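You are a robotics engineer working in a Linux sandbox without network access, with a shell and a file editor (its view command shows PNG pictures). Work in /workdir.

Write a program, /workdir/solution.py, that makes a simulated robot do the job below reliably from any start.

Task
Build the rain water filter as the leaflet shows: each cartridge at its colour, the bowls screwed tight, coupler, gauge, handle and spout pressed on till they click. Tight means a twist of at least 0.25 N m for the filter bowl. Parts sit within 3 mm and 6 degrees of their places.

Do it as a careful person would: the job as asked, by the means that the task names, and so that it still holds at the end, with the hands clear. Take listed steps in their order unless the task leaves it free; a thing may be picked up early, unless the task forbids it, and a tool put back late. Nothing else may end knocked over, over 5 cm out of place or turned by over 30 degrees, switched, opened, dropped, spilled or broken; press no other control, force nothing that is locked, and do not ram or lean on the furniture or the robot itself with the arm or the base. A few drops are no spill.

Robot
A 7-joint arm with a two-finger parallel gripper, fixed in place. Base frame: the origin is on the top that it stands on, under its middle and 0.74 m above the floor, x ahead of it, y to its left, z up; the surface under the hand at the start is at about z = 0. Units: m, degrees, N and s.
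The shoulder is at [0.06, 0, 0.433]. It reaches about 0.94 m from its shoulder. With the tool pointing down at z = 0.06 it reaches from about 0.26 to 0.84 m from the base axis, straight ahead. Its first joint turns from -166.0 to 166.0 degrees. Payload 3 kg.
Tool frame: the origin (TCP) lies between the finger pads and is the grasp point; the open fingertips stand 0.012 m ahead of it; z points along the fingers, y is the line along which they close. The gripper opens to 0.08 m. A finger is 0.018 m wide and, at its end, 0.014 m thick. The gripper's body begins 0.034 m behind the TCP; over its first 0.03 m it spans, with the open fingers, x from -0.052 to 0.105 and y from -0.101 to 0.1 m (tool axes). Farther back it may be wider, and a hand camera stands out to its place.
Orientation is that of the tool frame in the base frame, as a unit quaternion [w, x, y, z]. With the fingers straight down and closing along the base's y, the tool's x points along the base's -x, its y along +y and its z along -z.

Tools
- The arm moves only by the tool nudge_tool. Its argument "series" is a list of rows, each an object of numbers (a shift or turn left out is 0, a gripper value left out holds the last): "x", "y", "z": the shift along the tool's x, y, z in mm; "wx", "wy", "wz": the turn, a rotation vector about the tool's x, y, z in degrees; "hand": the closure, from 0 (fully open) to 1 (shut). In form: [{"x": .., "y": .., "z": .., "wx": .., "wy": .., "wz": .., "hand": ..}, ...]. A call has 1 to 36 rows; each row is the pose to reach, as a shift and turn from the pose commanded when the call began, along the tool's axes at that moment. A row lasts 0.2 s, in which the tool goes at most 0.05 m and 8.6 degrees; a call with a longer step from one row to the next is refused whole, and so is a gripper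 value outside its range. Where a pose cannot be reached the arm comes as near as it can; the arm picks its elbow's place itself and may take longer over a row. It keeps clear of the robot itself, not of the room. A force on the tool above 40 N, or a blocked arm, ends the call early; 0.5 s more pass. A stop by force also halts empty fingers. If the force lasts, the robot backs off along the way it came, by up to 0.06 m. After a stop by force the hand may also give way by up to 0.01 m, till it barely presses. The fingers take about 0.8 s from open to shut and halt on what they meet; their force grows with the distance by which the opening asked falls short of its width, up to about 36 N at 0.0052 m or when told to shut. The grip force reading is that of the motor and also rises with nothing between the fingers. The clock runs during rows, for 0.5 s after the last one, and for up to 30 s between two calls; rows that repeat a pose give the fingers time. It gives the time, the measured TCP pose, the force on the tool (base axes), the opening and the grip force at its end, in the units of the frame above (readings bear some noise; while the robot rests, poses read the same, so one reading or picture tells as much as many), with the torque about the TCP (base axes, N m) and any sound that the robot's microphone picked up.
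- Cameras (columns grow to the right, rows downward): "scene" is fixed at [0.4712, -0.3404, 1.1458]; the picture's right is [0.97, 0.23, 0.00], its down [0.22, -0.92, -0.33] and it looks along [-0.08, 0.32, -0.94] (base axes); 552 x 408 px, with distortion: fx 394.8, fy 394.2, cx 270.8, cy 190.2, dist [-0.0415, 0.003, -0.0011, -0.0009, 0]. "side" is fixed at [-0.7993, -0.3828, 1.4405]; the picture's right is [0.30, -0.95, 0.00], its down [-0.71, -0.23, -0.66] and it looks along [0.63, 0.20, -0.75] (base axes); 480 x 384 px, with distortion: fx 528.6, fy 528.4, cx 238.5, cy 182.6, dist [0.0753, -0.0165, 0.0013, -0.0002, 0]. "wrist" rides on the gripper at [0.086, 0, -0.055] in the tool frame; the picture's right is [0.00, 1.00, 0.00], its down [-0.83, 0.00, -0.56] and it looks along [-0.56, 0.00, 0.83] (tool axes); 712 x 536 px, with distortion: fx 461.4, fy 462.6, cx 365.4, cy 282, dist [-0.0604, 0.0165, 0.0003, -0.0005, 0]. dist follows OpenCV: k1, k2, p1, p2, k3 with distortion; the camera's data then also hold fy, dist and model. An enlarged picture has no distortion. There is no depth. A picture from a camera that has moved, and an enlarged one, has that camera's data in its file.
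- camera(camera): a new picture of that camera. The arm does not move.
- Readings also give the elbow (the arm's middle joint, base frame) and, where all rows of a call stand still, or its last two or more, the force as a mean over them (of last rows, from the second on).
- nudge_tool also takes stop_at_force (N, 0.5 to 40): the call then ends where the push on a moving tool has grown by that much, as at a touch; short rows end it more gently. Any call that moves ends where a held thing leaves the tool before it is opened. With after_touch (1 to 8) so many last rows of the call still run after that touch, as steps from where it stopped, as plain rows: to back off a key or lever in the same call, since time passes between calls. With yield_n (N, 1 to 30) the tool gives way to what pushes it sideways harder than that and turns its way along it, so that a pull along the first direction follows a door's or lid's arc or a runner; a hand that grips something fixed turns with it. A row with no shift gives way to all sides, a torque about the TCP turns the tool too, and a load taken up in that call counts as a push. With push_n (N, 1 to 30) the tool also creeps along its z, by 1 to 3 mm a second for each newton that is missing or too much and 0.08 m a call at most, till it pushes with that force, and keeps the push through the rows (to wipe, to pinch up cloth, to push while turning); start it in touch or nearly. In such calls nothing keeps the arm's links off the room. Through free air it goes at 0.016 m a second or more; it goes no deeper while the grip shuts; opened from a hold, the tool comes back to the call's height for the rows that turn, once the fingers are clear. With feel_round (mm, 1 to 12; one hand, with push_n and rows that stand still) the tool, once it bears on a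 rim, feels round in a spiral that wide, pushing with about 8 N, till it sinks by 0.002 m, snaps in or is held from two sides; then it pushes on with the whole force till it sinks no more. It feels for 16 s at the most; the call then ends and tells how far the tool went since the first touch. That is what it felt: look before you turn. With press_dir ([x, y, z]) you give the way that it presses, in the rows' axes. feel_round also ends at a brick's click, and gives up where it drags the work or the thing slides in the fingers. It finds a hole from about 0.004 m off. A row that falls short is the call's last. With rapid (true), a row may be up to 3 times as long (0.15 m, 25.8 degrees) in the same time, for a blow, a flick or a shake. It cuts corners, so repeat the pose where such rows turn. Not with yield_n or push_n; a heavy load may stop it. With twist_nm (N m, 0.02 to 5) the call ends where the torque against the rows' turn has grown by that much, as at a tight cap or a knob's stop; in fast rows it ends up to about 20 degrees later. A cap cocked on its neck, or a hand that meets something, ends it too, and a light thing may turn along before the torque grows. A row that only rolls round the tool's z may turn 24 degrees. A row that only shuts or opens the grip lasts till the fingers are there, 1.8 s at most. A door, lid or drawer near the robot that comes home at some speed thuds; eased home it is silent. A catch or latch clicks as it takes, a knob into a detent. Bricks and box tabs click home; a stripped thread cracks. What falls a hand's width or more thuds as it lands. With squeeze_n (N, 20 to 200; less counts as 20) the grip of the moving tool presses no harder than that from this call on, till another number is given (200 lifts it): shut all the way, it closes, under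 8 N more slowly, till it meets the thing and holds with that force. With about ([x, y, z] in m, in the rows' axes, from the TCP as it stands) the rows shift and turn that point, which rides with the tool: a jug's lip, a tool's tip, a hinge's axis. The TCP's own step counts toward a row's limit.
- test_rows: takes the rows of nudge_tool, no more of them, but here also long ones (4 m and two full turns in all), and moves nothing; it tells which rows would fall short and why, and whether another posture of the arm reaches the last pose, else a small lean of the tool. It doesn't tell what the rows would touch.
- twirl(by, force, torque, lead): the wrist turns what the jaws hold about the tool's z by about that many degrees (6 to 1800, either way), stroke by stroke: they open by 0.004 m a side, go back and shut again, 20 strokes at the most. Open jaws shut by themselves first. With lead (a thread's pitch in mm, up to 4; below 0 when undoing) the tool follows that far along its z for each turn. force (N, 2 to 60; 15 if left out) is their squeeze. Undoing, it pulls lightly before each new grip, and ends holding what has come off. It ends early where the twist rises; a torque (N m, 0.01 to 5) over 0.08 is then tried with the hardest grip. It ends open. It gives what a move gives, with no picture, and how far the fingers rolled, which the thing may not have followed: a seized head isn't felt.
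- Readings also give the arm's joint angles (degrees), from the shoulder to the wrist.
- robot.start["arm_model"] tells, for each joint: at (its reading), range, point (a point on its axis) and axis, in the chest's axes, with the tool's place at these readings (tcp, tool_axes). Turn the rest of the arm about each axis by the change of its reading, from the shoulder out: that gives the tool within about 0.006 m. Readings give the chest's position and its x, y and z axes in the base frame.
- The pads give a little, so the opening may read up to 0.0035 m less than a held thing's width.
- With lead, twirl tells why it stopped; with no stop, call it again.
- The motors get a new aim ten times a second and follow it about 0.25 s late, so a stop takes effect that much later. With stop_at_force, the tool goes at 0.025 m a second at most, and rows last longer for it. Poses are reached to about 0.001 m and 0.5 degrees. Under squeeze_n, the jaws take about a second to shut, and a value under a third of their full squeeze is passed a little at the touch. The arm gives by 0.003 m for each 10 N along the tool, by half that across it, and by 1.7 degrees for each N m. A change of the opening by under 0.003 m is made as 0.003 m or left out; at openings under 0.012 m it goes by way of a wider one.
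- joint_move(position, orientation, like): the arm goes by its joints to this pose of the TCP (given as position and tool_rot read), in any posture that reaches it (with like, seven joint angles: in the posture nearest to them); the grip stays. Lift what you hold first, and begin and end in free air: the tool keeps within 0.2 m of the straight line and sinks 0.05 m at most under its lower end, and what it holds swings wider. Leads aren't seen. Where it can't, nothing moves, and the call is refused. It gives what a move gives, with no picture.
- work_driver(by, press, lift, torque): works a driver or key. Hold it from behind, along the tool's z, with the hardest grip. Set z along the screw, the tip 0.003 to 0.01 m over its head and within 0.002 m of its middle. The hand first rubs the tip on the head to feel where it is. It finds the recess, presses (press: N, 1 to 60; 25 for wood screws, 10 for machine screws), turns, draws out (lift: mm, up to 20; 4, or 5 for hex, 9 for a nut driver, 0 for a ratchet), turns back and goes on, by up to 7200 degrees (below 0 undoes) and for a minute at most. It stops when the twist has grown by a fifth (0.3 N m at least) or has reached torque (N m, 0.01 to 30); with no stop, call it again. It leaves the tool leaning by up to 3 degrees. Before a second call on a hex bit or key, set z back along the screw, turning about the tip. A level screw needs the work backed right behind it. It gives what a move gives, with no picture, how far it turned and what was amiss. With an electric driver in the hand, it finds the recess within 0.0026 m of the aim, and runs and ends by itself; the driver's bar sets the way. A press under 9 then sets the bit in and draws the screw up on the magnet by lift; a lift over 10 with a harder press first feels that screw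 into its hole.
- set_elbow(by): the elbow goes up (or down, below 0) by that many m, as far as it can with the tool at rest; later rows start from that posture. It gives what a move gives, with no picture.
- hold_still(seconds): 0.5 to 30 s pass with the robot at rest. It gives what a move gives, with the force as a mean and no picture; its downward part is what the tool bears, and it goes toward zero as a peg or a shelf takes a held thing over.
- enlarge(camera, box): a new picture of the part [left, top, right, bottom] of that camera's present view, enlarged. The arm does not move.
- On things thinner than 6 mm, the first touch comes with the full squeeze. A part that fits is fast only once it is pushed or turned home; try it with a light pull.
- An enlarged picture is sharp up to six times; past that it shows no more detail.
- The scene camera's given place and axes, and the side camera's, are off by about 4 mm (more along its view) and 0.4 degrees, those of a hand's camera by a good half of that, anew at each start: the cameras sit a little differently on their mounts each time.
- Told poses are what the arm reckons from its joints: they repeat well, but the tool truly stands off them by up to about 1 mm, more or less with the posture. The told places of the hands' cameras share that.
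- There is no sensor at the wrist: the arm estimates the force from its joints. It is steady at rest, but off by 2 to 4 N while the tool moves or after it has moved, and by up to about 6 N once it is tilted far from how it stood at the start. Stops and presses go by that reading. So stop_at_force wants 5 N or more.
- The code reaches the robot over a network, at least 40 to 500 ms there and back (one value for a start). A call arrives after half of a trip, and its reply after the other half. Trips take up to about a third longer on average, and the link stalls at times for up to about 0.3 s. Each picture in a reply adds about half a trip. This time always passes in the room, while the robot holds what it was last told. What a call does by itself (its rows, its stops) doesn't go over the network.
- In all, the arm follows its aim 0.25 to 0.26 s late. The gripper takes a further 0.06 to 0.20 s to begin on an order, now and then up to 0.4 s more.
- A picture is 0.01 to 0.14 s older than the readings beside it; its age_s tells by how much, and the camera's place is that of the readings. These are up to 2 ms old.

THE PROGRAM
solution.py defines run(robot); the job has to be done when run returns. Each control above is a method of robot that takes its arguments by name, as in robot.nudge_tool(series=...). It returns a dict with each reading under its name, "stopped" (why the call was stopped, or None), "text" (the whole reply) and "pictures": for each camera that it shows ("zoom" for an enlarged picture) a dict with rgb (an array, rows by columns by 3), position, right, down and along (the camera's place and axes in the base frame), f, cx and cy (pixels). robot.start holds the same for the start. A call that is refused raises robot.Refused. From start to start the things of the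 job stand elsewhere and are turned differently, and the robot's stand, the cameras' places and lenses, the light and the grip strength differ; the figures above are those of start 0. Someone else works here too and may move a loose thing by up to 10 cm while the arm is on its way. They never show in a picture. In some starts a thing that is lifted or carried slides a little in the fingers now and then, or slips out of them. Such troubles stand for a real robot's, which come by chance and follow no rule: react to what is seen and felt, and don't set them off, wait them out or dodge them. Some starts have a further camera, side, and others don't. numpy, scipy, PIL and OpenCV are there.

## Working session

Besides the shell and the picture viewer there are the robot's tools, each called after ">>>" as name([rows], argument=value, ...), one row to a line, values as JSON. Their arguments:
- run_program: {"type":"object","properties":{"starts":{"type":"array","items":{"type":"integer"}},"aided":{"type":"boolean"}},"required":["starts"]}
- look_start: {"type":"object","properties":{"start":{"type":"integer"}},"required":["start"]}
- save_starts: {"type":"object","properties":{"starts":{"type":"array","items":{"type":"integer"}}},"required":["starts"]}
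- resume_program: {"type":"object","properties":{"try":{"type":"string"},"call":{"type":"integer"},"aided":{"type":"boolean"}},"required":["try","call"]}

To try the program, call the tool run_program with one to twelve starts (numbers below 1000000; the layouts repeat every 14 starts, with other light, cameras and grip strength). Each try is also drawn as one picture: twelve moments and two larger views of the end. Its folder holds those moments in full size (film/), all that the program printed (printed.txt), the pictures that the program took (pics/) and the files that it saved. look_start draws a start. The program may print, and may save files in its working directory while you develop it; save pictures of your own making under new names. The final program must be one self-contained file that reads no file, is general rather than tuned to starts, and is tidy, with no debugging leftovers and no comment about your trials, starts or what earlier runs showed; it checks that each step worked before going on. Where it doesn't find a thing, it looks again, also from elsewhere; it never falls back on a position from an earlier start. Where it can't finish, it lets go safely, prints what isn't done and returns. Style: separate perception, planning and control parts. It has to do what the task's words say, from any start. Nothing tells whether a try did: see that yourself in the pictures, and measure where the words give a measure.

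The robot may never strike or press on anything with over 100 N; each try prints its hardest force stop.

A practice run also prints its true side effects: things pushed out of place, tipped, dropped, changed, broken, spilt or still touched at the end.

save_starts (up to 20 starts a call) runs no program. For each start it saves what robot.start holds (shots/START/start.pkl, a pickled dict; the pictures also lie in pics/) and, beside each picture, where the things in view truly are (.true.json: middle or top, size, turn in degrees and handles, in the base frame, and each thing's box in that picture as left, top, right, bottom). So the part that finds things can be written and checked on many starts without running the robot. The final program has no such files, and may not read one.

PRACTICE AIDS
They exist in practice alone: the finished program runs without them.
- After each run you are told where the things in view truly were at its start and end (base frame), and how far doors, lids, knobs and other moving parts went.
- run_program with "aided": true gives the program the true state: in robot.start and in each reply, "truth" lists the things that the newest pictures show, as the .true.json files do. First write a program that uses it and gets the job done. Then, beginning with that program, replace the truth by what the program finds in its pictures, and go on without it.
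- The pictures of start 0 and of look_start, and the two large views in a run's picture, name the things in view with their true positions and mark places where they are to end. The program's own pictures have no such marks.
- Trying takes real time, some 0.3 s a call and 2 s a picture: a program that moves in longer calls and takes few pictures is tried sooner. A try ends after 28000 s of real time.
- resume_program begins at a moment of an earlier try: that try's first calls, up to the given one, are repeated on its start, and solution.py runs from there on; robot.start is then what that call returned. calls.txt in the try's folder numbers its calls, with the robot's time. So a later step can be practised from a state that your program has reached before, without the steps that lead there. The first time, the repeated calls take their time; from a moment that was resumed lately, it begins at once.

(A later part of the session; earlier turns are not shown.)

```bash
cd /workdir && cat src/h_plan.py
```

```text
# ======================================================================================
# Planning: free space, grasps, postures and routes
# ======================================================================================

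class Space:
    """The tops of all things as height maps, grown sideways by a few margins."""

    CELL, CORNER, CELLS = 0.002, np.array([-0.6, -1.2]), (1200, 1000)
    MARGINS = np.array([0.002, 0.004, 0.008, 0.014, 0.024, 0.036])

    def __init__(self, scene, but=()):
        heights = np.zeros(self.CELLS, np.float32)
        if scene.table is not None:  # far beyond the table's edge, anything may stand
            heights[:] = 2.0
            cv2.fillConvexPoly(heights, np.int32(self.cells(scene.table)[::-1]).T, 0.0)
            cv2.circle(heights, self.cells(np.zeros(3))[::-1], int(0.64 / self.CELL), 0.0, -1)
        cv2.circle(heights, self.cells(POLE)[::-1], int(0.05 / self.CELL), 2.0, -1)
        for thing in scene.things:
            if thing not in but:
                points = thing.pose(thing.kind.shape.points(0.0014))
                np.maximum.at(heights, self.cells(points), points[:, 2].astype(np.float32))
        self.maps = []
        for growth in np.diff(self.MARGINS, prepend=0):
            size = 2 * round(growth / self.CELL) + 1
            heights = cv2.dilate(heights, cv2.getStructuringElement(cv2.MORPH_ELLIPSE, (size, size)))
            self.maps.append(heights)

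    def cells(self, points):
        return tuple(np.clip((points[..., axis] - float(self.CORNER[axis])) / self.CELL + 0.5, 0,
                             self.CELLS[1 - axis] - 1).astype(np.int32) for axis in (1, 0))

    def sunk(self, points, level):
        """How deep the deepest of some points (..., n, 3) lies in the things, grown by a margin."""
        return (self.maps[level][self.cells(points)] - points[..., 2]).max(-1)

    def room(self, points, above=1.0):
        """The greatest margin that sets of points (m, n, 3) keep sideways, and a share of it above things."""
        rows, columns = self.cells(points)
        cells, heights = rows * self.CELLS[1] + columns, points[..., 2]
        room, free = np.zeros(len(points)), np.arange(len(points))
        for tops, margin in zip(self.maps, self.MARGINS):
            free = free[(heights[free] - tops.take(cells[free])).min(1) > above * margin]
            room[free] = margin
        return room


def placed(points, R, p):
    """Points (n, 3) at each of many poses: (m, n, 3)."""
    return np.float32(points) @ np.float32(R).transpose(0, 2, 1) + np.float32(p)[:, None]


def stacked(poses):
    return np.array([pose.R for pose in poses]), np.array([pose.p for pose in poses])


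def narrowness(room, least, weight):
    """A cost that grows as the room shrinks, and is infinite below the least."""
    return np.where(room < least, np.inf, weight / np.maximum(room, least) - weight / Space.MARGINS[-1])


class Grasp:
    """A way to hold or touch a part: the tool's pose in the part's frame, and the width between the fingers.

    The slack is how far the fingertips may reach below the tops of things that they are meant to touch.
    """

    def __init__(self, pose, width, cost=0.0, opening=None, slack=0.0, carries=True):
        self.pose, self.width, self.cost, self.slack, self.carries = pose, width, cost, slack, carries
        self.opening = min(round(0.008 + 1.1 * width, 3), JAW_RANGE) if opening is None else opening
        self.pitch = angle_between(pose.axis, -Z)

    def moved_to(self, pose):
        return Grasp(pose, self.width, self.cost, self.opening, self.slack)

    def in_line_with(self, other, kind):
        """This grasp, in the frame of that twin of the part in which it is most like another."""
        return self.moved_to(kind.nearest(self.pose.inverse(), other.pose.inverse()).inverse())


def tips_at(point, pitch):
    """The tool's pose, pitched from straight down, that has the lowest edge of its fingertips at a point."""
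    R = turn(Y, 180 + pitch)
    return Pose(point - R @ (-0.009 * np.sign(pitch), 0, FINGER_TIP), R)


# A seal is taken by its wall, so that it stays round, and pressed down by two fingers astride the boss.
SEAL_GRASPS = [Grasp(tips_at(np.array([0.003 * np.sign(pitch), side * 0.027, 0]), pitch), 0.0046, abs(pitch) / 15, slack=0.022)
               for side in (-1, 1) for pitch in (0, -15, 15)]
SEAL_PRESSES = [Grasp(tips_at(0.0045 * Z, pitch), 0.052, opening=0.052, slack=0.022, carries=False)
                for pitch in range(-45, 46, 15)]
BOWL_TURNS = [Grasp(Pose(0.113 * Z, turn(Y, 180 + pitch)), 0.0586, abs(pitch) / 20, opening=0.068, carries=False)
              for pitch in range(-45, 46, 15)]
RAKE_DEPTH = 0.012  # how far a small part reaches into the bore of the cartridge that draws it


def pinches(kind, start, end, width, R):
    """(cost, pose) for the tool axes R, with a grip's line between the pads and the hand clear of the part."""
    line = np.linspace(start, end, 15) / 1000
    length, found = np.linalg.norm(line[-1] - line[0]), []
    for back in (0.0, 0.003, 0.006, 0.010):
        x, _, z = np.moveaxis((line - line[:, None]) @ R + back * Z, -1, 0)
        pinched = length * ((np.abs(x) < 0.008) & (z > -0.005) & (z < FINGER_TIP)).mean(1)
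        costs = 1 - pinched / min(length, 0.016) + 20 * np.linalg.norm(line - line.mean(0), axis=1) + 25 * back
        for index in np.argsort(costs + 9 * (pinched < min(0.006, 0.6 * length)))[:8]:
            pose = Pose(line[index], R).ahead(-back)
            if pinched[index] >= min(0.006, 0.6 * length) and all(
                    kind.shape.distance(pose(shape.points(spacing))).min() > clearance for shape, spacing, clearance
                    in ((fingers(round(width + 1.5)), 0.003, 0.0003), (HAND, 0.008, 0.003))):
                found.append((costs[index], pose))
                break
    return found


@functools.cache
def grasps(kind):
    """The grasps of a part: its grips at every pitch at which the hand stays clear of it."""
    if kind is SEAL:
        return SEAL_GRASPS
    found = []
    for (start, end, width, closings, grip_cost), pitch in itertools.product(GRIPS[kind], range(-165, 181, 15)):
        for closing in closings[:1 if kind.round else None]:
            for cost, pose in pinches(kind, start, end, width, turn(Z, closing) @ turn(Y, 180 + pitch)):
                found += [Grasp(Pose(R=turn(Z, other - closing)) @ pose, width / 1000, grip_cost + cost)
                          for other in (closings if kind.round else [closing])]
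    return found


class Station:
    """A tool pose among the things, with ways down to it from a posture in free air.

    The empty hand comes by way of the pose aside, a hand that holds the part by way of the pose above.
    The work is what the tool does there: further poses that it goes through.
    """

    def __init__(self, grasp, pose, back=0.0, rise=0.0, work=()):
        self.grasp, self.pose, self.back, self.rise, self.work = grasp, pose, back, rise, list(work)
        self.tool = pose @ grasp.pose
        self.aside, self.above = self.tool.ahead(-back), self.tool.shifted(Z * rise)
        self.top = self.aside.shifted(Z * rise)
        self.posture, self.cost = None, np.inf

    def at(self, pose, grasp=None):
        """The same station for the part at another pose."""
        station = Station(grasp or self.grasp, pose, self.back, self.rise)
        station.posture = self.posture
        return station


class Transfer:
    """One pick and one place of a part with the same grasp."""

    def __init__(self, pick, place):
        self.pick, self.place = pick, place
        self.cost = pick.grasp.cost + pick.cost + place.cost


class Options:
    """The tool poses of some grasps (rows) at some poses of a part (columns), with their costs as far as known.

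    The moves are those that the tool is to make from there, as transforms of the base frame.
    """

    def __init__(self, planner, some_grasps, poses, wanted=True, moves=()):
        self.planner, self.grasps, self.poses, self.moves = planner, some_grasps, poses, moves
        (grasp_R, grasp_p), (part_R, part_p) = stacked([grasp.pose for grasp in some_grasps]), stacked(poses)
        self.R, self.p = part_R @ grasp_R[:, None], np.einsum("pij,gj->gpi", part_R, grasp_p) + part_p
        openings = np.array([grasp.opening for grasp in some_grasps])
        self.hand_costs = np.zeros(self.p.shape[:2]) + np.where(wanted, 0.0, np.inf).reshape(-1, 1)
        for move, opening in itertools.product([Pose(), *moves], np.unique(openings)):
            some = (openings == opening)[:, None] & (self.hand_costs < np.inf)
            costs = planner.hand_costs(move.R @ self.R[some], move(self.p[some]), opening, some_grasps[0].slack)
            self.hand_costs[some] = np.maximum(self.hand_costs[some], costs)
        self.costs, self.stations = self.hand_costs.copy(), {}

    def best(self, row):
        """The cheapest station of a grasp if that is settled; else one more of them is worked out."""
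        cell = row, self.costs[row].argmin()
        if cell in self.stations:
            return self.stations[cell]
        station = self.stations[cell] = self.planner.station(self.grasps[row], self.poses[cell[1]], self.moves)
        alike = ((self.R * self.R[cell]).sum((2, 3)) > 2.9) & (np.linalg.norm(self.p - self.p[cell], axis=-1) < 0.03)
        self.costs[alike] = np.maximum(self.costs, self.hand_costs + 0.9 * min(station.cost, 4.0))[alike]
        station.cost += self.hand_costs[cell]
        for known, other in self.stations.items():
            self.costs[known] = other.cost
        return None


def cheapest(options, limit=14.0):
    """The stations, one from each set of options, that share a grasp and cost the least; or None."""
    own = np.array([grasp.cost for grasp in options[0].grasps])
    for _ in range(150):
        totals = own + sum(some.costs.min(1) for some in options)
        if totals.min() > limit:
            break
        stations = list(itertools.takewhile(bool, (some.best(totals.argmin()) for some in options)))
        if len(stations) == len(options):
            return stations
    return None


class Planner:
    """Chooses grasps, postures and routes in the scene as it is now. The part in question is no obstacle."""

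    def __init__(self, arm, scene, part=None, shunned=(), ignored=None):
        self.arm, self.scene, self.part, self.space = arm, scene, part, Space(scene, (part, ignored))
        self.shunned = shunned  # postures that have failed
        self.random = scene.random
        self.free_air = 0.15 if scene.of(SPOUT) else 0.2  # no thing in an unknown place is this high
        ball = unit(np.array([v for v in itertools.product((-1, -0.4, 0, 0.4, 1), repeat=3) if max(map(abs, v)) == 1]))
        self.ball = ball[ball[:, 2] < 0.1][::2]

    def arm_room(self, q, tool_points):
        """The room that the links keep from the things, and the wrist and points on the tool from the robot itself."""
        origins, rotations = self.arm.frames(q)
        middles = np.stack([origins[:, link] + rotations[:, link] @ np.array(middle) / 1000 for link, middle, _ in ARM_BALLS], 1)
        radii = np.array([radius for _, _, radius in ARM_BALLS]) / 1000
        room = self.space.room((middles[:, :, None] + radii[:, None, None] * self.ball).reshape(len(q), -1, 3))
        points = np.float32(np.hstack([placed(tool_points, rotations[:, -1], origins[:, -1]), middles[:, WRIST_BALLS]]))
        radii = np.concatenate([np.zeros(len(tool_points)), radii[WRIST_BALLS]])
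        shoulder, axle = origins[:, 0], 0.07 * rotations[:, 1, :, 2]
        for start, end, radius in ((shoulder - 0.33 * Z, shoulder - 0.25 * Z, 0.082), (shoulder - 0.25 * Z, shoulder, 0.06),
                                   (shoulder - axle, shoulder + axle, 0.058), (shoulder, origins[:, 2], 0.06)):
            arms, span = points - np.float32(start[:, None]), np.float32(end - start)[:, None]
            share = np.clip((arms * span).sum(-1, keepdims=True) / (span * span).sum(-1, keepdims=True), 0, 1)
            room = np.minimum(room, (np.linalg.norm(arms - share * span, axis=-1) - radii).min(1) - radius - SELF_MARGIN)
        return room

    def posture_costs(self, q):
        """Low for an upright elbow, a plain wrist, and joints well inside their ranges."""
        margin = self.arm.margin(q)
        straight_wrist = np.maximum(1 - np.abs(q[:, 5]) / 20, 0) * np.abs(np.sin(np.radians(q[:, 4])))
        costs = ((np.abs(q[:, 2]) + np.abs(q[:, 4])) / 150 + np.maximum(12 - margin, 0) ** 2 / 60 + straight_wrist
                 + np.maximum(50 - q[:, 3], 0) ** 2 / 200 + np.maximum(-45 - q[:, 1], 0) / 20)
        for failed in self.shunned:
            costs += 2 * np.maximum(1 - np.abs(q - failed).max(1) / 40, 0)
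        return np.where(margin > 2.5, costs, np.inf)

    def hand_costs(self, R, p, gap, slack=0.0):
        """What tilt and narrowness cost at tool poses; infinite where the hand does not fit."""
        costs = 1.2 * (1 + R[:, 2, 2]) + 0.006 * np.degrees(np.arccos(np.clip(-R[:, 2, 2], -1, 1))) + 3 * np.abs(R[:, 2, 1])
        wrist = np.linalg.norm(p - R[:, :, 2] * self.arm.FLANGE.p[2] - self.arm.shoulder, axis=1)
        costs[(R[:, 2, 2] > 0.1) | (np.abs(R[:, 2, 1]) > 0.55) | (wrist > 0.8)] = np.inf
        jaws = fingers(round(1000 * gap))
        for points, lift, above, least, weight in ((HAND.points(0.04), 0.0, 0.7, 0.004, 0.0),
                                                   (jaws.points(0.004), slack, 0.0, 0.002, 0.005),
                                                   (HAND.points(0.008), 0.0, 0.7, 0.004, 0.005)):
            some = np.flatnonzero(costs < np.inf)
            for chunk in np.array_split(some, 1 + len(some) // 200):
                room = self.space.room(placed(points, R[chunk], p[chunk] + lift * Z), above)
                costs[chunk] += narrowness(room, least, weight)
        return costs

    def best_posture(self, way, extra=lambda q: 0.0):
        """The posture at the first of some tool poses from which the arm follows them best, and its cost."""
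        first = self.arm.postures(way[0], 4.0)
        costs = self.posture_costs(first)
        first = q = first[costs < np.inf]
        costs, traced = costs[costs < np.inf], [q]
        for pose in [pose for start, end in zip(way, way[1:]) for pose in start.line_to(end, 0.04, 12)]:
            q, there = self.arm.follow(q, pose)
            costs = np.where(there & (np.abs(q - traced[-1]).max(1) < 30), np.maximum(costs, self.posture_costs(q)), np.inf)
            traced.append(q)
        costs = costs + extra(first)
        some = np.argsort(costs)[:min(24, np.isfinite(costs).sum())]
        if len(some) == 0:
            return None, np.inf
        room = self.arm_room(np.array(traced)[:, some].reshape(-1, 7), HAND.points(0.04))
        costs = costs[some] + narrowness(room.reshape(-1, len(some)).min(0), 0.004, 0.008)
        return first[some[costs.argmin()]], costs.min()

    def station(self, grasp, pose, moves=()):
        """The station for a grasp of the part at a pose; its cost is infinite if there is no way to it."""
        shape, tool = self.part.kind.shape, pose @ grasp.pose
        hand = np.concatenate([fingers(round(1000 * grasp.opening)).points(0.003), HAND.points(0.008)])
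        work = [move @ tool for move in moves]
        for back in (0.0, 0.04) if len(self.arm.postures(tool, 4.0)) else ():
            aside = tool.ahead(-back)(hand)
            sweep = np.concatenate([aside + Z * lift for lift in (0.004, 0.01, 0.02, 0.035, 0.05)])
            if not grasp.slack and (shape.distance(pose.inverse()(sweep)).min() < 0.0003 or self.space.sunk(aside, 0) > 0):
                continue
            part, lowest = pose(shape.points(0.008)), aside[:, 2].min()
            beneath = self.space.maps[2][self.space.cells(part)].max() if grasp.carries else 0.0
            least = max(0.05, 0.025 + part[:, 2].max() - lowest, 0.025 + beneath - part[:, 2].min())
            for rise, cost in ((max(least, self.free_air - lowest, 0.08), 0.0), (least, 0.4)):
                station = Station(grasp, pose, back, min(rise, 0.17), work)
                way = [station.top, station.aside, tool] + (work or [station.above, station.top] * (back > 0))
                station.posture, station.cost = self.best_posture(way, lambda q: cost)
                if station.cost < np.inf:
                    return station
        return Station(grasp, pose)

    def reach(self, some_grasps, poses, moves=()):
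        """The cheapest station of one of some grasps at one of some poses of the part, or None."""
        stations = cheapest([Options(self, some_grasps, poses, moves=moves)])
        return stations and stations[0]

    def transfer(self, start, goals, pitch=180.0, limit=14.0, moves=()):
        """The cheapest transfer of the part from a pose to one of some poses, or None."""
        some = [grasp for grasp in grasps(self.part.kind) if grasp.pitch <= pitch + 1]
        picks = Options(self, some, self.part.kind.alike(start))
        stations = cheapest([picks, Options(self, some, goals, picks.costs.min(1) < np.inf, moves)], limit)
        return stations and Transfer(*stations)

    def free_spots(self, count=3):
        """Places on the table, within easy reach, with the most room about them."""
        taken = np.uint8(self.space.maps[0] < 0.001)
        outside = np.zeros_like(taken)
        cv2.fillConvexPoly(outside, np.int32(self.space.cells(self.scene.table)[::-1]).T, 1)
        room = cv2.distanceTransform(taken & outside, cv2.DIST_L2, 5)[::5, ::5] * Space.CELL
        spots = np.dstack([*np.indices(room.shape)[::-1] * 5 * Space.CELL + Space.CORNER[:, None, None], 0 * room])
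        merit = np.minimum(room, 0.13) - 0.5 * np.abs(np.linalg.norm((spots - self.arm.shoulder)[..., :2], axis=-1) - 0.5)
        merit -= 0.05 * np.linalg.norm(spots - self.part.centre, axis=-1) + (room < self.part.kind.shape.size + 0.01)
        chosen = []
        while len(chosen) < count and merit.max() > -0.5:
            chosen.append(spots.reshape(-1, 3)[merit.argmax()])
            merit[np.linalg.norm(spots - chosen[-1], axis=-1) < 0.12] = -1.0
        return chosen

    def resting(self, rest, spot):
        """The poses in which the part has a certain rest at a spot on the table."""
        kind = self.part.kind
        poses = [Pose(spot, turn(Z, yaw)) @ rest.shifted(-rest.R @ kind.shape.centre * (1, 1, 0)) for yaw in range(0, 360, 20)]
        return [pose @ twin for pose in poses[::2] for twin in kind.twins[::6]] if kind.round and rest.axis[2] < 0.99 else poses

    def next_transfer(self, seat):
        """The transfer to make now, and the cost of all: to the seat, or to a rest on the table that leads there."""
        kind, start = self.part.kind, self.part.pose
        best = self.transfer(start, kind.alike(seat), 90)
        limit = best.cost if best else 24.0
        for rest in sorted(kind.rests, key=lambda rest: -rest.axis[2]):
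            for spot in self.free_spots() if limit > 4.5 and rest.axis[2] > start.axis[2] - 0.1 else ():
                first = self.transfer(start, self.resting(rest, spot), limit=limit - 2.5)
                if first:
                    then = self.transfer(first.place.pose, kind.alike(seat), 90)
                    cost = first.cost + 1.5 + (then.cost if then else 8.0)
                    if cost < limit and (then or rest.axis[2] > start.axis[2] + 0.1):
                        best, limit = first, cost
                    break
        return best, limit

    def to_table(self, rest, limit):
        """The cheapest transfer to a rest at a free spot, or None."""
        spots = self.free_spots(1)
        return self.transfer(self.part.pose, self.resting(rest, spots[0]), limit=limit) if spots else None

    def put_down(self, grasp):
        """A station at which the held part rests on the table, as upright as it can; or None."""
        for rest, spot in itertools.product(sorted(self.part.kind.rests, key=lambda rest: -rest.axis[2]), self.free_spots()):
            station = self.reach([grasp], self.resting(rest, spot))
            if station:
                return station
        return None

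    def screwing(self, pose):
        """A station from which the hand turns a bowl clockwise, by as long a stroke as there is room for."""
        best = None
        for stroke in (150, 105, 75, 45, 30):
            moves = [Pose().turned(turn(Z, -angle), pose.p) for angle in range(15, stroke + 1, 15)]
            station = self.reach(BOWL_TURNS, BOWL.alike(pose), moves)
            if station:
                station.cost += station.grasp.cost + 90 / stroke
                best = station if best is None or station.cost < best.cost else best
        return best

    def ways_out(self):
        """Ways on which the part, caged in a cartridge, can be drawn over the table; those to near, open places first."""
        cell, half = 2 * Space.CELL, 70
        points = self.part.centre * (1, 1, 0) + np.dstack([*np.mgrid[-half:half + 1, -half:half + 1] * cell,
                                                           np.zeros((2 * half + 1,) * 2)])
        tops = self.space.maps[0][self.space.cells(points)]
        low, middle, high = (ndimage.distance_transform_edt(tops < height) * cell for height in (0.003, 0.009, 0.05))
        room = np.minimum(low - 0.008, middle - 0.018).ravel()
        weight = np.where(room < -0.002, 1e4, 1 + 0.02 / np.maximum(room, 0.001))
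        index = np.arange(room.size).reshape(tops.shape)
        pairs = np.hstack([[index[1:-1, 1:-1].ravel(), np.roll(index, step, (0, 1))[1:-1, 1:-1].ravel()]
                           for step in ((0, 1), (1, 0), (1, 1), (1, -1))])
        points = points.reshape(-1, 3)
        lengths = np.linalg.norm(np.subtract(*points[pairs]), axis=1) * weight[pairs].mean(0)
        costs, before = dijkstra(coo_matrix((lengths, pairs), (room.size,) * 2), False, room.size // 2, True)
        costs += 8 * np.maximum(0.09 - high.ravel(), 0) + 8 * np.maximum(0.015 - room, 0)
        costs += 8 * np.maximum(0.22 - np.linalg.norm((points - self.arm.shoulder)[:, :2], axis=1), 0)
        while costs.min() < 4.0:
            way = [costs.argmin()]
            costs[np.linalg.norm(points - points[way[0]], axis=1) < 0.03] = np.inf
            while before[way[-1]] >= 0:
                way.append(before[way[-1]])
            corners = cv2.approxPolyDP(np.float32(points[way[::-1], :2]), 0.003, False)[:, 0]
            yield [np.append(corner - corners[0], 0.0) for corner in corners[1:]]

    def raking(self, seat, rakes):
        """A cartridge, and a transfer of it that cages the part in its bore and draws it to where the hand fits."""
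        kind, start = self.part.kind, self.part.pose
        highest = start(kind.shape.points(0.002))
        highest = highest[highest[:, 2] > highest[:, 2].max() - 0.002].mean(0)
        cage = Pose(highest - Z * RAKE_DEPTH)
        rakes = sorted(rakes, key=lambda thing: thing.fixed + np.linalg.norm(thing.centre - start.p))
        for way in itertools.islice(self.ways_out(), 6):
            if way and self.transfer(start.shifted(way[-1]), kind.alike(seat), 90, 6.0):
                moves = [Pose(shift) for a, b in zip([0 * Z] + way, way) for shift in steps(a, b, 0.03)[1:]]
                for rake in rakes:
                    planner = Planner(self.arm, self.scene, rake, self.shunned, self.part)
                    transfer = planner.transfer(rake.pose, CARTRIDGE.alike(cage), 90, moves=moves + [moves[-1].shifted(0.06 * Z)])
                    if transfer:
                        return rake, transfer
        return None

    def viewpoint(self, point, distance, q, seen_from=()):
        """A posture in free air from which the camera sees a point at a distance, and not from near earlier eyes."""
        R = np.array([turn(Z, yaw) @ turn(Y, 180 + pitch) for yaw in range(0, 360, 15) for pitch in (-45, -30, -15, 0, 15)])
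        eyes = point - R @ CAMERA.axis * distance
        p = eyes - R @ CAMERA.p
        sight = point + (eyes - point)[:, None] * np.linspace(0.02 / distance, 1, 40)[:, None]
        costs = 0.5 * self.hand_costs(R, p, JAW_RANGE) + 3.0 * (self.space.sunk(sight, 1) > 0)
        hand = placed(hand_points(), R, p)
        costs[(hand[..., 2].min(1) < self.free_air) | (self.space.room(hand) < 0.024)] = np.inf
        for earlier in seen_from:
            costs += 3 * np.maximum((R @ CAMERA.R[:, 0]) @ earlier.R[:, 0] - 0.2, 0)
        best = (None, 12.0)
        for index in np.argsort(costs)[:60]:
            if costs[index] < best[1]:
                posture, cost = self.best_posture([Pose(p[index], R[index])], lambda other: np.abs(other - q).max(1) / 200)
                best = min(best, (posture, cost + costs[index]), key=lambda pair: pair[1])
        return best[0]

    def room_on_way(self, q, carried):
        """The room of the arm, the hand and what it carries (points in the tool's frame), and their lowest height."""
        origins, rotations = self.arm.frames(q)
        points = placed(carried, rotations[:, -1], origins[:, -1])
        return np.minimum(self.space.room(points), self.arm_room(q, carried[::7])), points[..., 2].min(1)

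    def route(self, start, goal, carried, direct=True):
        """Postures that lead to a goal through free air, or None: two trees grow from its ends till they meet."""
        ends = np.array([start, goal])
        end_room, end_height = self.room_on_way(ends, carried)
        dearest = max(5.0, 1.3 * self.posture_costs(ends).max())

        def free(a, b):
            q = np.linspace(a, b, 2 + int(np.abs(b - a).max() / 3))[1:]
            away = np.abs(q[:, None] - ends).max(2)
            room, height = self.room_on_way(q, carried)
            return ((room >= np.minimum((0.6 * end_room + 0.0007 * np.maximum(away - 6, 0)).min(1), 0.024)).all()
                    and (height >= np.minimum((end_height - 0.01 + 0.002 * away).min(1), self.free_air)).all()
                    and self.posture_costs(q).max() <= dearest)

        def grow(tree, target, strides):
            way = min(tree, key=lambda way: np.linalg.norm(way[-1] - target))
            for _ in range(strides):
                step = (target - way[-1]) / max(np.linalg.norm(target - way[-1]) / self.random.uniform(8, 50), 1.0)
                if not step.any() or not free(way[-1], way[-1] + step):
                    break
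                way = way + [way[-1] + step]
                tree.append(way)
            return way

        if direct and free(start, goal):
            return [goal]
        trees = [[ends[0]]], [[ends[1]]]
        for attempt in range(600):
            target = ends[0] + (ends[1] - ends[0]) * np.clip(self.random.uniform(-0.5, 1.5), 0, 1)
            target[1:4] += (np.array([5, 0, 100]) - target[1:4]) * self.random.random()
            own = grow(trees[attempt % 2], target + self.random.normal(size=7) * (5 + attempt / 10), 3)
            other = grow(trees[1 - attempt % 2], own[-1], 20)
            if np.allclose(own[-1], other[-1]):
                way, stops = (own + other[-2::-1])[::-1 if attempt % 2 else 1], [0]
                while stops[-1] < len(way) - 1:
                    last = len(way) - 1 if direct or len(stops) > 1 else len(way) // 2
                    stops.append(next((index for index in range(last, stops[-1] + 1, -1)
                                       if free(way[stops[-1]], way[index])), stops[-1] + 1))
                return [way[index] for index in stops[1:]]
        return None


@functools.cache
def hand_points():
    return np.concatenate([HAND.points(0.015), fingers(80).points(0.012), fingers(20).points(0.012)])
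```

```bash
cd /workdir && cat src/i_hand.py src/j_work.py
```

```text
# ======================================================================================
# Control: the robot's calls, the handling of one part, and the job as a whole
# ======================================================================================

class Setback(Exception):
    """A step has not gone as planned."""


class Refusal(Setback):
    """The robot has refused a call."""


class Hand:
    """The robot's calls, with its last readings and the sounds that it has heard."""

    GIVE_ALONG, GIVE_ACROSS = 0.0003, 0.00015  # how far the arm yields to each newton
    TOUCH, BUMP = 6.0, 11.0  # forces that end a move

    def __init__(self, robot):
        self.robot, self.reading, self.sounds = robot, robot.start, []

    def call(self, name, **arguments):
        try:
            reply = getattr(self.robot, name)(**arguments)
        except self.robot.Refused as refused:
            raise Refusal(f"{name} was refused: {refused}") from refused
        if "joint angles" in reply:
            self.reading = reply
        if reply.get("heard"):
            self.sounds.append(str(reply["heard"]))
        return reply

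    @property
    def tool(self):
        return Pose.of_reading(self.reading)

    @property
    def q(self):
        return np.array(self.reading["joint angles"], float)

    @property
    def gap(self):
        return self.reading["finger_gap"]

    @property
    def force(self):
        return np.array(self.reading["ft_force"], float)

    def heard(self, *sounds):
        return any(sound in heard for sound in sounds for heard in self.sounds)

    def rows(self, poses, origin=None):
        back = (origin or self.tool).inverse()
        return [dict(zip(("x", "y", "z", "wx", "wy", "wz"), map(float, [*(1000 * step.p), *rotation_vector(step.R)])))
                for step in (back @ pose for pose in poses)]

    def way(self, poses, length, angle=6.0):
        return [pose for start, end in zip([self.tool, *poses], poses) for pose in start.line_to(end, length, angle)]

    def can_follow(self, *poses):
        return not self.call("test_rows", series=self.rows(self.way(poses, 0.03, 15)[:36])).get("would fall short")

    def move(self, *poses, guard=BUMP, length=0.008):
        """Goes straight through some poses and stops at a rise in force; tells whether it got there."""
        way = self.way(poses, length)
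        for first in range(0, len(way), 34):
            some = way[first:first + 34]
            if self.call("nudge_tool", series=self.rows(some + some[-1:]), stop_at_force=guard)["stopped"]:
                return False
        distance, angle = self.tool.gap_to(poses[-1])
        return distance < 0.002 + guard * self.GIVE_ALONG and angle < 2.5

    def swing(self, arm, goal, halvings=2):
        """Goes to a posture by the joints, in pieces short enough for their way to be known."""
        start = self.q
        pieces = int(np.abs(goal - start)[:6].max() / 55) + 1
        for q in np.linspace(start, goal, pieces + 1)[1:]:
            pose = arm.tool(q)
            try:
                reply = self.call("joint_move", position=pose.p.tolist(), orientation=pose.quaternion(), like=q.tolist())
            except Refusal:
                if not (halvings and all(self.swing(arm, stop, halvings - 1) for stop in ((self.q + q) / 2, q))):
                    return False
            else:
                if reply["stopped"]:
                    raise Setback(f"the arm stopped on its way: {reply['stopped']}")
        return True

    def open_to(self, gap):
        if abs(gap - self.gap) > 0.0015:
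            self.call("nudge_tool", series=[{"hand": float(1 - gap / JAW_RANGE)}])

    def shut(self, squeeze=200.0):
        self.call("nudge_tool", series=[{"hand": 1.0}] * 3, squeeze_n=squeeze)

    def give(self, force):
        """How far the arm yields to a force."""
        axis = self.tool.axis
        return self.GIVE_ACROSS * force + (self.GIVE_ALONG - self.GIVE_ACROSS) * axis * (axis @ force)

    def shift(self, by):
        """A short, slow shift of the aim, for work in touch."""
        self.call("nudge_tool", series=self.rows(self.way([self.tool.shifted(by)], 0.0011) + [self.tool.shifted(by)]))

    def press(self, free, limit, floor, done=lambda: False):
        """Presses straight down till the push stays at a limit, it is done, or the tool is at a floor.

        The force is reckoned from its reading in free air. Sideways force is given way to.
        """
        for _ in range(24):
            load, height = self.force - free, self.tool.p[2]
            if done() or height < floor:
                break
            sideways = load * (1, 1, 0) * max(1 - 3.0 / max(np.linalg.norm(load[:2]), 1e-6), 0)
            more = np.clip(limit + 1.0 - load[2], 0, 10)
            self.shift(self.give(0.7 * sideways - more * Z) if load[2] > 3 or load[2] + more > limit
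                       else self.give(0.7 * sideways) - 0.002 * Z)
            if load[2] > limit - 3 and height - self.tool.p[2] < 0.0002:
                break

    def relax(self, free):
        """Takes the load off the tool."""
        for _ in range(3):
            if np.linalg.norm(self.force - free) > 4.0:
                self.shift(self.give(0.85 * (self.force - free)))

    def twist(self, start, axle, angle, lead=0.0, **stops):
        """Turns the aim from a pose clockwise about an upright axle, sinking by a lead each turn; tells if it was stopped."""
        arc = [start.turned(turn(Z, -part), axle).shifted(-Z * lead * part / 360) for part in steps(0, angle, 5.0)[1:]]
        return bool(self.call("nudge_tool", series=self.rows(arc, start), **stops)["stopped"])

    def picture(self):
        height, width = 536, 712
        return self.call("enlarge", camera="wrist", box=[0, 0, width, height])["pictures"]["zoom"]


class Worker:
    """Looks at things, and picks, carries and places one part at a time."""

    def __init__(self, robot):
        self.hand, self.arm, self.scene = Hand(robot), Arm(robot.start), Scene()
        self.mount, self.cast = Pose(), (0.05, -0.005)
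        self.held, self.grasp = None, None  # the part in the fingers, and how it sits there
        self.way_back = []  # tool poses that lead back to free air
        self.shunned = []

    def planner(self, part=None):
        return Planner(self.arm, self.scene, part or self.held, self.shunned)

    def look(self):
        if self.held:
            self.held.pose = self.hand.tool @ self.grasp.pose.inverse()
        return View(self.hand.picture(), self.mount, self.cast, [(fingers(round(1000 * self.hand.gap)), self.hand.tool)])

    def go(self, posture):
        """Goes through free air to a posture."""
        carried = hand_points()
        if self.held:
            carried = np.concatenate([carried, self.grasp.pose.inverse()(self.held.kind.shape.points(0.012))])
        planner = self.planner()
        for attempt in range(3):
            stops = planner.route(self.hand.q, posture, carried, direct=attempt == 0)
            if stops is None:
                break
            if all(self.hand.swing(self.arm, stop) for stop in stops):
                return self.check_hold()
        self.shunned.append(posture)
        raise Setback("no way there")

    def look_at(self, point, distance, seen_from=()):
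        """A view of a point from about a distance, or None if the arm cannot get one."""
        for reach in (1.0, 1.25, 1.6):
            posture = self.planner().viewpoint(point, reach * distance, self.hand.q, [view.pose for view in seen_from])
            if posture is not None:
                with contextlib.suppress(Setback):
                    self.go(posture)
                    return self.look()
        return None

    def enter(self, station):
        """Goes to the top of a station, and makes sure that the arm can get down from there."""
        self.go(station.posture)
        self.way_back = [station.top]
        if not self.hand.can_follow(station.above if self.held else station.aside, station.tool, *station.work):
            self.shunned.append(station.posture)
            raise Setback("the arm cannot get down there")

    def advance(self, *poses):
        """Moves among the things, where nothing should be met."""
        arrived = self.hand.move(*poses)
        self.check_hold()
        if not arrived:
            self.shunned.append(self.hand.q)
            raise Setback("something is in the way")

    def retreat(self):
        way, self.way_back = self.way_back, []
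        if way and not self.hand.move(*way, guard=25.0, length=0.012):
            self.hand.move(self.hand.tool.shifted(Z * max(way[-1].p[2] - self.hand.tool.p[2], 0.01)), guard=25.0)

    def check_hold(self):
        if self.held and self.hand.gap < 0.4 * self.grasp.width:
            part, self.held = self.held, None
            self.scene.lose(part, self.hand.tool.p * (1, 1, 0))
            raise Setback("it has slipped out of the fingers")

    def sight(self, part, station, view, thorough):
        """The station for the part as a view shows it."""
        if not self.scene.shows(view, part):
            return station
        pose = self.scene.find_again([view], part, thorough)
        if pose is None:
            self.scene.lose(part, part.centre)
            raise Setback("it is not where it was")
        part.pose = pose
        pose = part.kind.nearest(pose, station.pose)
        distance, angle = pose.gap_to(station.pose)
        tool = pose @ station.grasp.pose
        if distance > 0.012 or angle > 12 or (distance > 0.002 and np.isinf(self.planner(part).hand_costs(
                tool.R[None], tool.p[None], station.grasp.opening, station.grasp.slack)[0])):
            raise Setback("it lies otherwise than it seemed")
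        return station.at(pose)

    def grip(self, part, station):
        """Shuts the fingers on the part, which they centre between them."""
        grasp = station.grasp
        self.hand.shut()
        if not 0.7 * grasp.width - 0.001 < self.hand.gap < grasp.width + 0.003:
            gap = self.hand.gap
            self.hand.open_to(grasp.opening)
            self.shunned.append(self.hand.q)
            raise Setback(f"the fingers closed to {1000 * gap:.0f} mm")
        off = station.tool.inverse()(self.hand.tool.p)
        self.held, self.grasp = part, grasp.moved_to(grasp.pose @ Pose(off * (1, 0, 1)))

    def pick(self, part, station):
        """Takes the part and lifts it to free air."""
        grasp = station.grasp
        self.hand.open_to(grasp.opening)
        if not any(self.scene.in_sight(pose @ CAMERA, part) for pose in (station.top, station.aside.shifted(0.04 * Z))):
            view = self.look_at(part.centre, 0.25)
            station = self.sight(part, station, view, True) if view else station
        self.enter(station)
        station = self.sight(part, station, self.look(), True)
        tips = station.aside(fingers(round(1000 * grasp.opening)).corners)[:, 2].min()
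        clear = np.clip(part.pose(part.kind.shape.corners)[:, 2].max() + 0.012 - tips, 0.03, station.rise)
        self.advance(station.top, station.aside.shifted(clear * Z))
        station = self.sight(part, station, self.look(), False)
        self.way_back = [station.aside, station.top]
        if grasp.slack:
            self.advance(station.aside.shifted(clear * Z), station.tool.shifted(0.005 * Z))
            if not self.hand.move(station.tool.shifted(-0.0005 * Z), guard=Hand.TOUCH, length=0.001):
                self.hand.shift(0.0003 * Z)
        else:
            self.advance(station.aside.shifted(clear * Z), station.aside, station.tool)
        self.grip(part, station)
        part.fixed, self.way_back = False, [station.above, station.top]
        self.hand.move(station.tool.shifted(0.022 * Z), guard=32.0)
        self.retreat()
        self.check_hold()

    def look_at_held(self):
        """A view, from which the held part's place in the fingers is brought up to date."""
        view, tool, part = self.look(), self.hand.tool, self.held
        fit = fit_held(view, part, tool)
        if fit.support > Scene.LIKELY:
            part.pose = fit.pose
            self.grasp = self.grasp.moved_to(fit.pose.inverse() @ tool)
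        view.hand.append(part.body)
        return view

    def hover(self, station, height, locate):
        """Brings the held part to a height over its goal, which views locate; returns the station as corrected."""
        self.enter(station)
        views, planned = [], station
        for attempt in range(5):
            views.append(self.look_at_held())
            goal = self.held.kind.nearest(locate(views[-2:]), planned.pose)
            station = planned.at(goal, self.grasp.in_line_with(planned.grasp, self.held.kind))
            distance, angle = station.tool.gap_to(planned.tool)
            if distance > 0.015 or angle > 10:
                raise Setback("it has shifted in the fingers")
            aim = station.tool.shifted(Z * min(height, station.rise))
            self.way_back = [station.above, station.top]
            distance, angle = self.hand.tool.gap_to(aim)
            self.advance(*[station.above] * (attempt == 0), aim)
            if attempt and distance < 0.0015 and angle < 1.2:
                break
        return station

    def release(self, station, opening=None):
        """Lets go of the held part where it is, and goes back to free air."""
        part, tool = self.held, self.hand.tool
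        part.pose, self.held = tool @ self.grasp.pose.inverse(), None
        self.hand.open_to(opening or self.grasp.opening)
        self.way_back = [tool.ahead(-station.back), tool.ahead(-station.back).shifted(Z * station.rise)]
        self.retreat()

    def put_down(self, station):
        """Sets the held part on the table."""
        part = self.held
        station = self.hover(station, 0.015, lambda views: station.pose)
        free = self.hand.force
        self.hand.move(station.tool.shifted(-0.003 * Z), guard=Hand.TOUCH, length=0.001)
        self.check_hold()
        if self.hand.tool.p[2] > station.tool.p[2] + 0.006:
            raise Setback("the place on the table is taken")
        self.hand.relax(free)
        self.release(station)
        part.pose = station.pose

    def rake(self, part, station):
        """Cages a small part in the bore of the held cartridge and draws it along the station's work."""
        def locate(views):
            part.pose = self.scene.fit_resting(views, part.kind, part.pose, (part, self.held)).pose
            return station.pose.shifted(part.centre - centre)

        centre = part.centre
        caged = self.hover(station, RAKE_DEPTH + 0.015, locate)
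        self.advance(caged.tool)
        way = [caged.tool.shifted(pose.p - station.tool.p) for pose in station.work]
        self.hand.move(*way[:-1])
        part.pose = part.pose.shifted((self.hand.tool.p - caged.tool.p) * (1, 1, 0))
        self.way_back = [self.hand.tool.shifted(0.06 * Z)]
        self.retreat()
        self.check_hold()

    def come_to(self, station, kind, locate, height=0.0):
        """Brings the open hand to a height over a station at the manifold; returns the station as corrected."""
        self.hand.open_to(station.grasp.opening)
        self.enter(station)
        station = station.at(kind.nearest(locate([self.look()]), station.pose))
        self.way_back = [station.aside, station.top]
        self.advance(station.top, station.aside.shifted(height * Z), station.tool.shifted(height * Z))
        return station

    def clicked(self):
        return self.hand.heard("snap", "click")

    def drive_home(self, seat, home, free):
        """Presses till the tool is at a height, with a click if the seat has one; tells whether that came about."""
        done = False
        for push in seat.pushes:
            if not done:
                self.hand.press(free, push, home - 0.006, lambda: self.clicked() and self.hand.tool.p[2] < home + 0.001)
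                done = self.clicked() if seat.clicks else self.hand.tool.p[2] < home + 0.002
        self.hand.relax(free)
        return done

    def insert(self, seat, station, locate):
        """Sets the held part into its seat and presses it home; tells whether it is felt or heard to be there."""
        depth = seat.depth - seat.proud
        station = self.hover(station, depth + 0.008, locate)
        hand, home, free = self.hand, station.tool.p[2], self.hand.force
        entered = home + depth - 0.0025
        hand.sounds.clear()
        hand.move(station.tool.shifted(-0.002 * Z), guard=Hand.TOUCH, length=0.001)
        self.check_hold()
        if hand.tool.p[2] > entered:
            hand.press(free, min(seat.pushes[0], 10.0), entered)
        if hand.tool.p[2] > entered:
            hand.call("nudge_tool", series=[{}] * 3, push_n=max(0.8 * seat.pushes[0], 8.0), feel_round=4.0,
                      press_dir=(-Z @ hand.tool.R).tolist())
            self.check_hold()
        if hand.tool.p[2] > entered + 0.0005:
            hand.relax(free)
            raise Setback("it does not go in")
        done = self.drive_home(seat, home, free)
        self.release(station)
        return done

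    def press_again(self, seat, part, station, locate):
        """Grips a part that may sit high in its seat and presses it hard; tells whether it is felt or heard to be home."""
        station = self.come_to(station, part.kind, locate)
        self.grip(part, station)
        free = self.hand.force
        self.hand.sounds.clear()
        self.hand.press(free, seat.pushes[-1], station.tool.p[2] - seat.depth, self.clicked)
        self.hand.relax(free)
        self.release(station)
        return self.clicked() or not seat.clicks

    def hang_seal(self, station, locate):
        """Sets the held seal on top of its boss, and lets it go so that it hangs round the boss."""
        station = self.hover(station, 0.026, locate)
        free = self.hand.force
        self.hand.move(station.tool.shifted(-0.003 * Z), guard=Hand.TOUCH, length=0.001)
        self.check_hold()
        if self.hand.tool.p[2] > station.tool.p[2] + 0.005:
            raise Setback("it does not get down to the boss")
        self.hand.relax(free)
        self.release(station, 0.009)

    def press_seal(self, seat, station, locate):
        """Slides a seal down its boss with the fingertips; tells whether they got down to its seat."""
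        station = self.come_to(station, SEAL, locate, seat.depth + 0.006)
        free = self.hand.force
        self.hand.move(station.tool.shifted(-0.001 * Z), guard=Hand.TOUCH, length=0.001)
        done = self.drive_home(seat, station.tool.p[2], free)
        self.way_back = [station.above, station.top]
        self.retreat()
        return done

    def tighten(self, axle):
        """Turns the gripped bowl on by single degrees; tells whether it then stands against a firm twist."""
        self.hand.shut()
        for _ in range(14):
            self.hand.twist(self.hand.tool, axle, 1.2)
            if self.hand.reading["torque"][2] > TIGHT:
                return True
        return False

    def screw(self, station, locate):
        """Turns a bowl down its thread with a light grip, stroke by stroke; tells whether it has come tight."""
        hand, stroke, tight = self.hand, 15 * len(station.work), False
        station = self.come_to(station, BOWL, locate)
        axle = station.pose.p
        for _ in range(1400 // stroke):
            if hand.tool.gap_to(station.tool)[0] > 0.0008:
                self.advance(station.tool)
            hand.shut(20.0)
            if abs(hand.gap - station.grasp.width) > 0.004:
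                hand.open_to(station.grasp.opening)
                raise Setback("the fingers do not find the bowl")
            tight = hand.twist(station.tool, axle, stroke, THREAD_PITCH, twist_nm=0.5) and self.tighten(axle)
            angle = station.tool.gap_to(hand.tool)[1]
            hand.open_to(station.grasp.opening)
            hand.twist(station.tool.turned(turn(Z, -angle), axle), axle, -angle, THREAD_PITCH)
            if tight:
                break
        self.retreat()
        return tight
```

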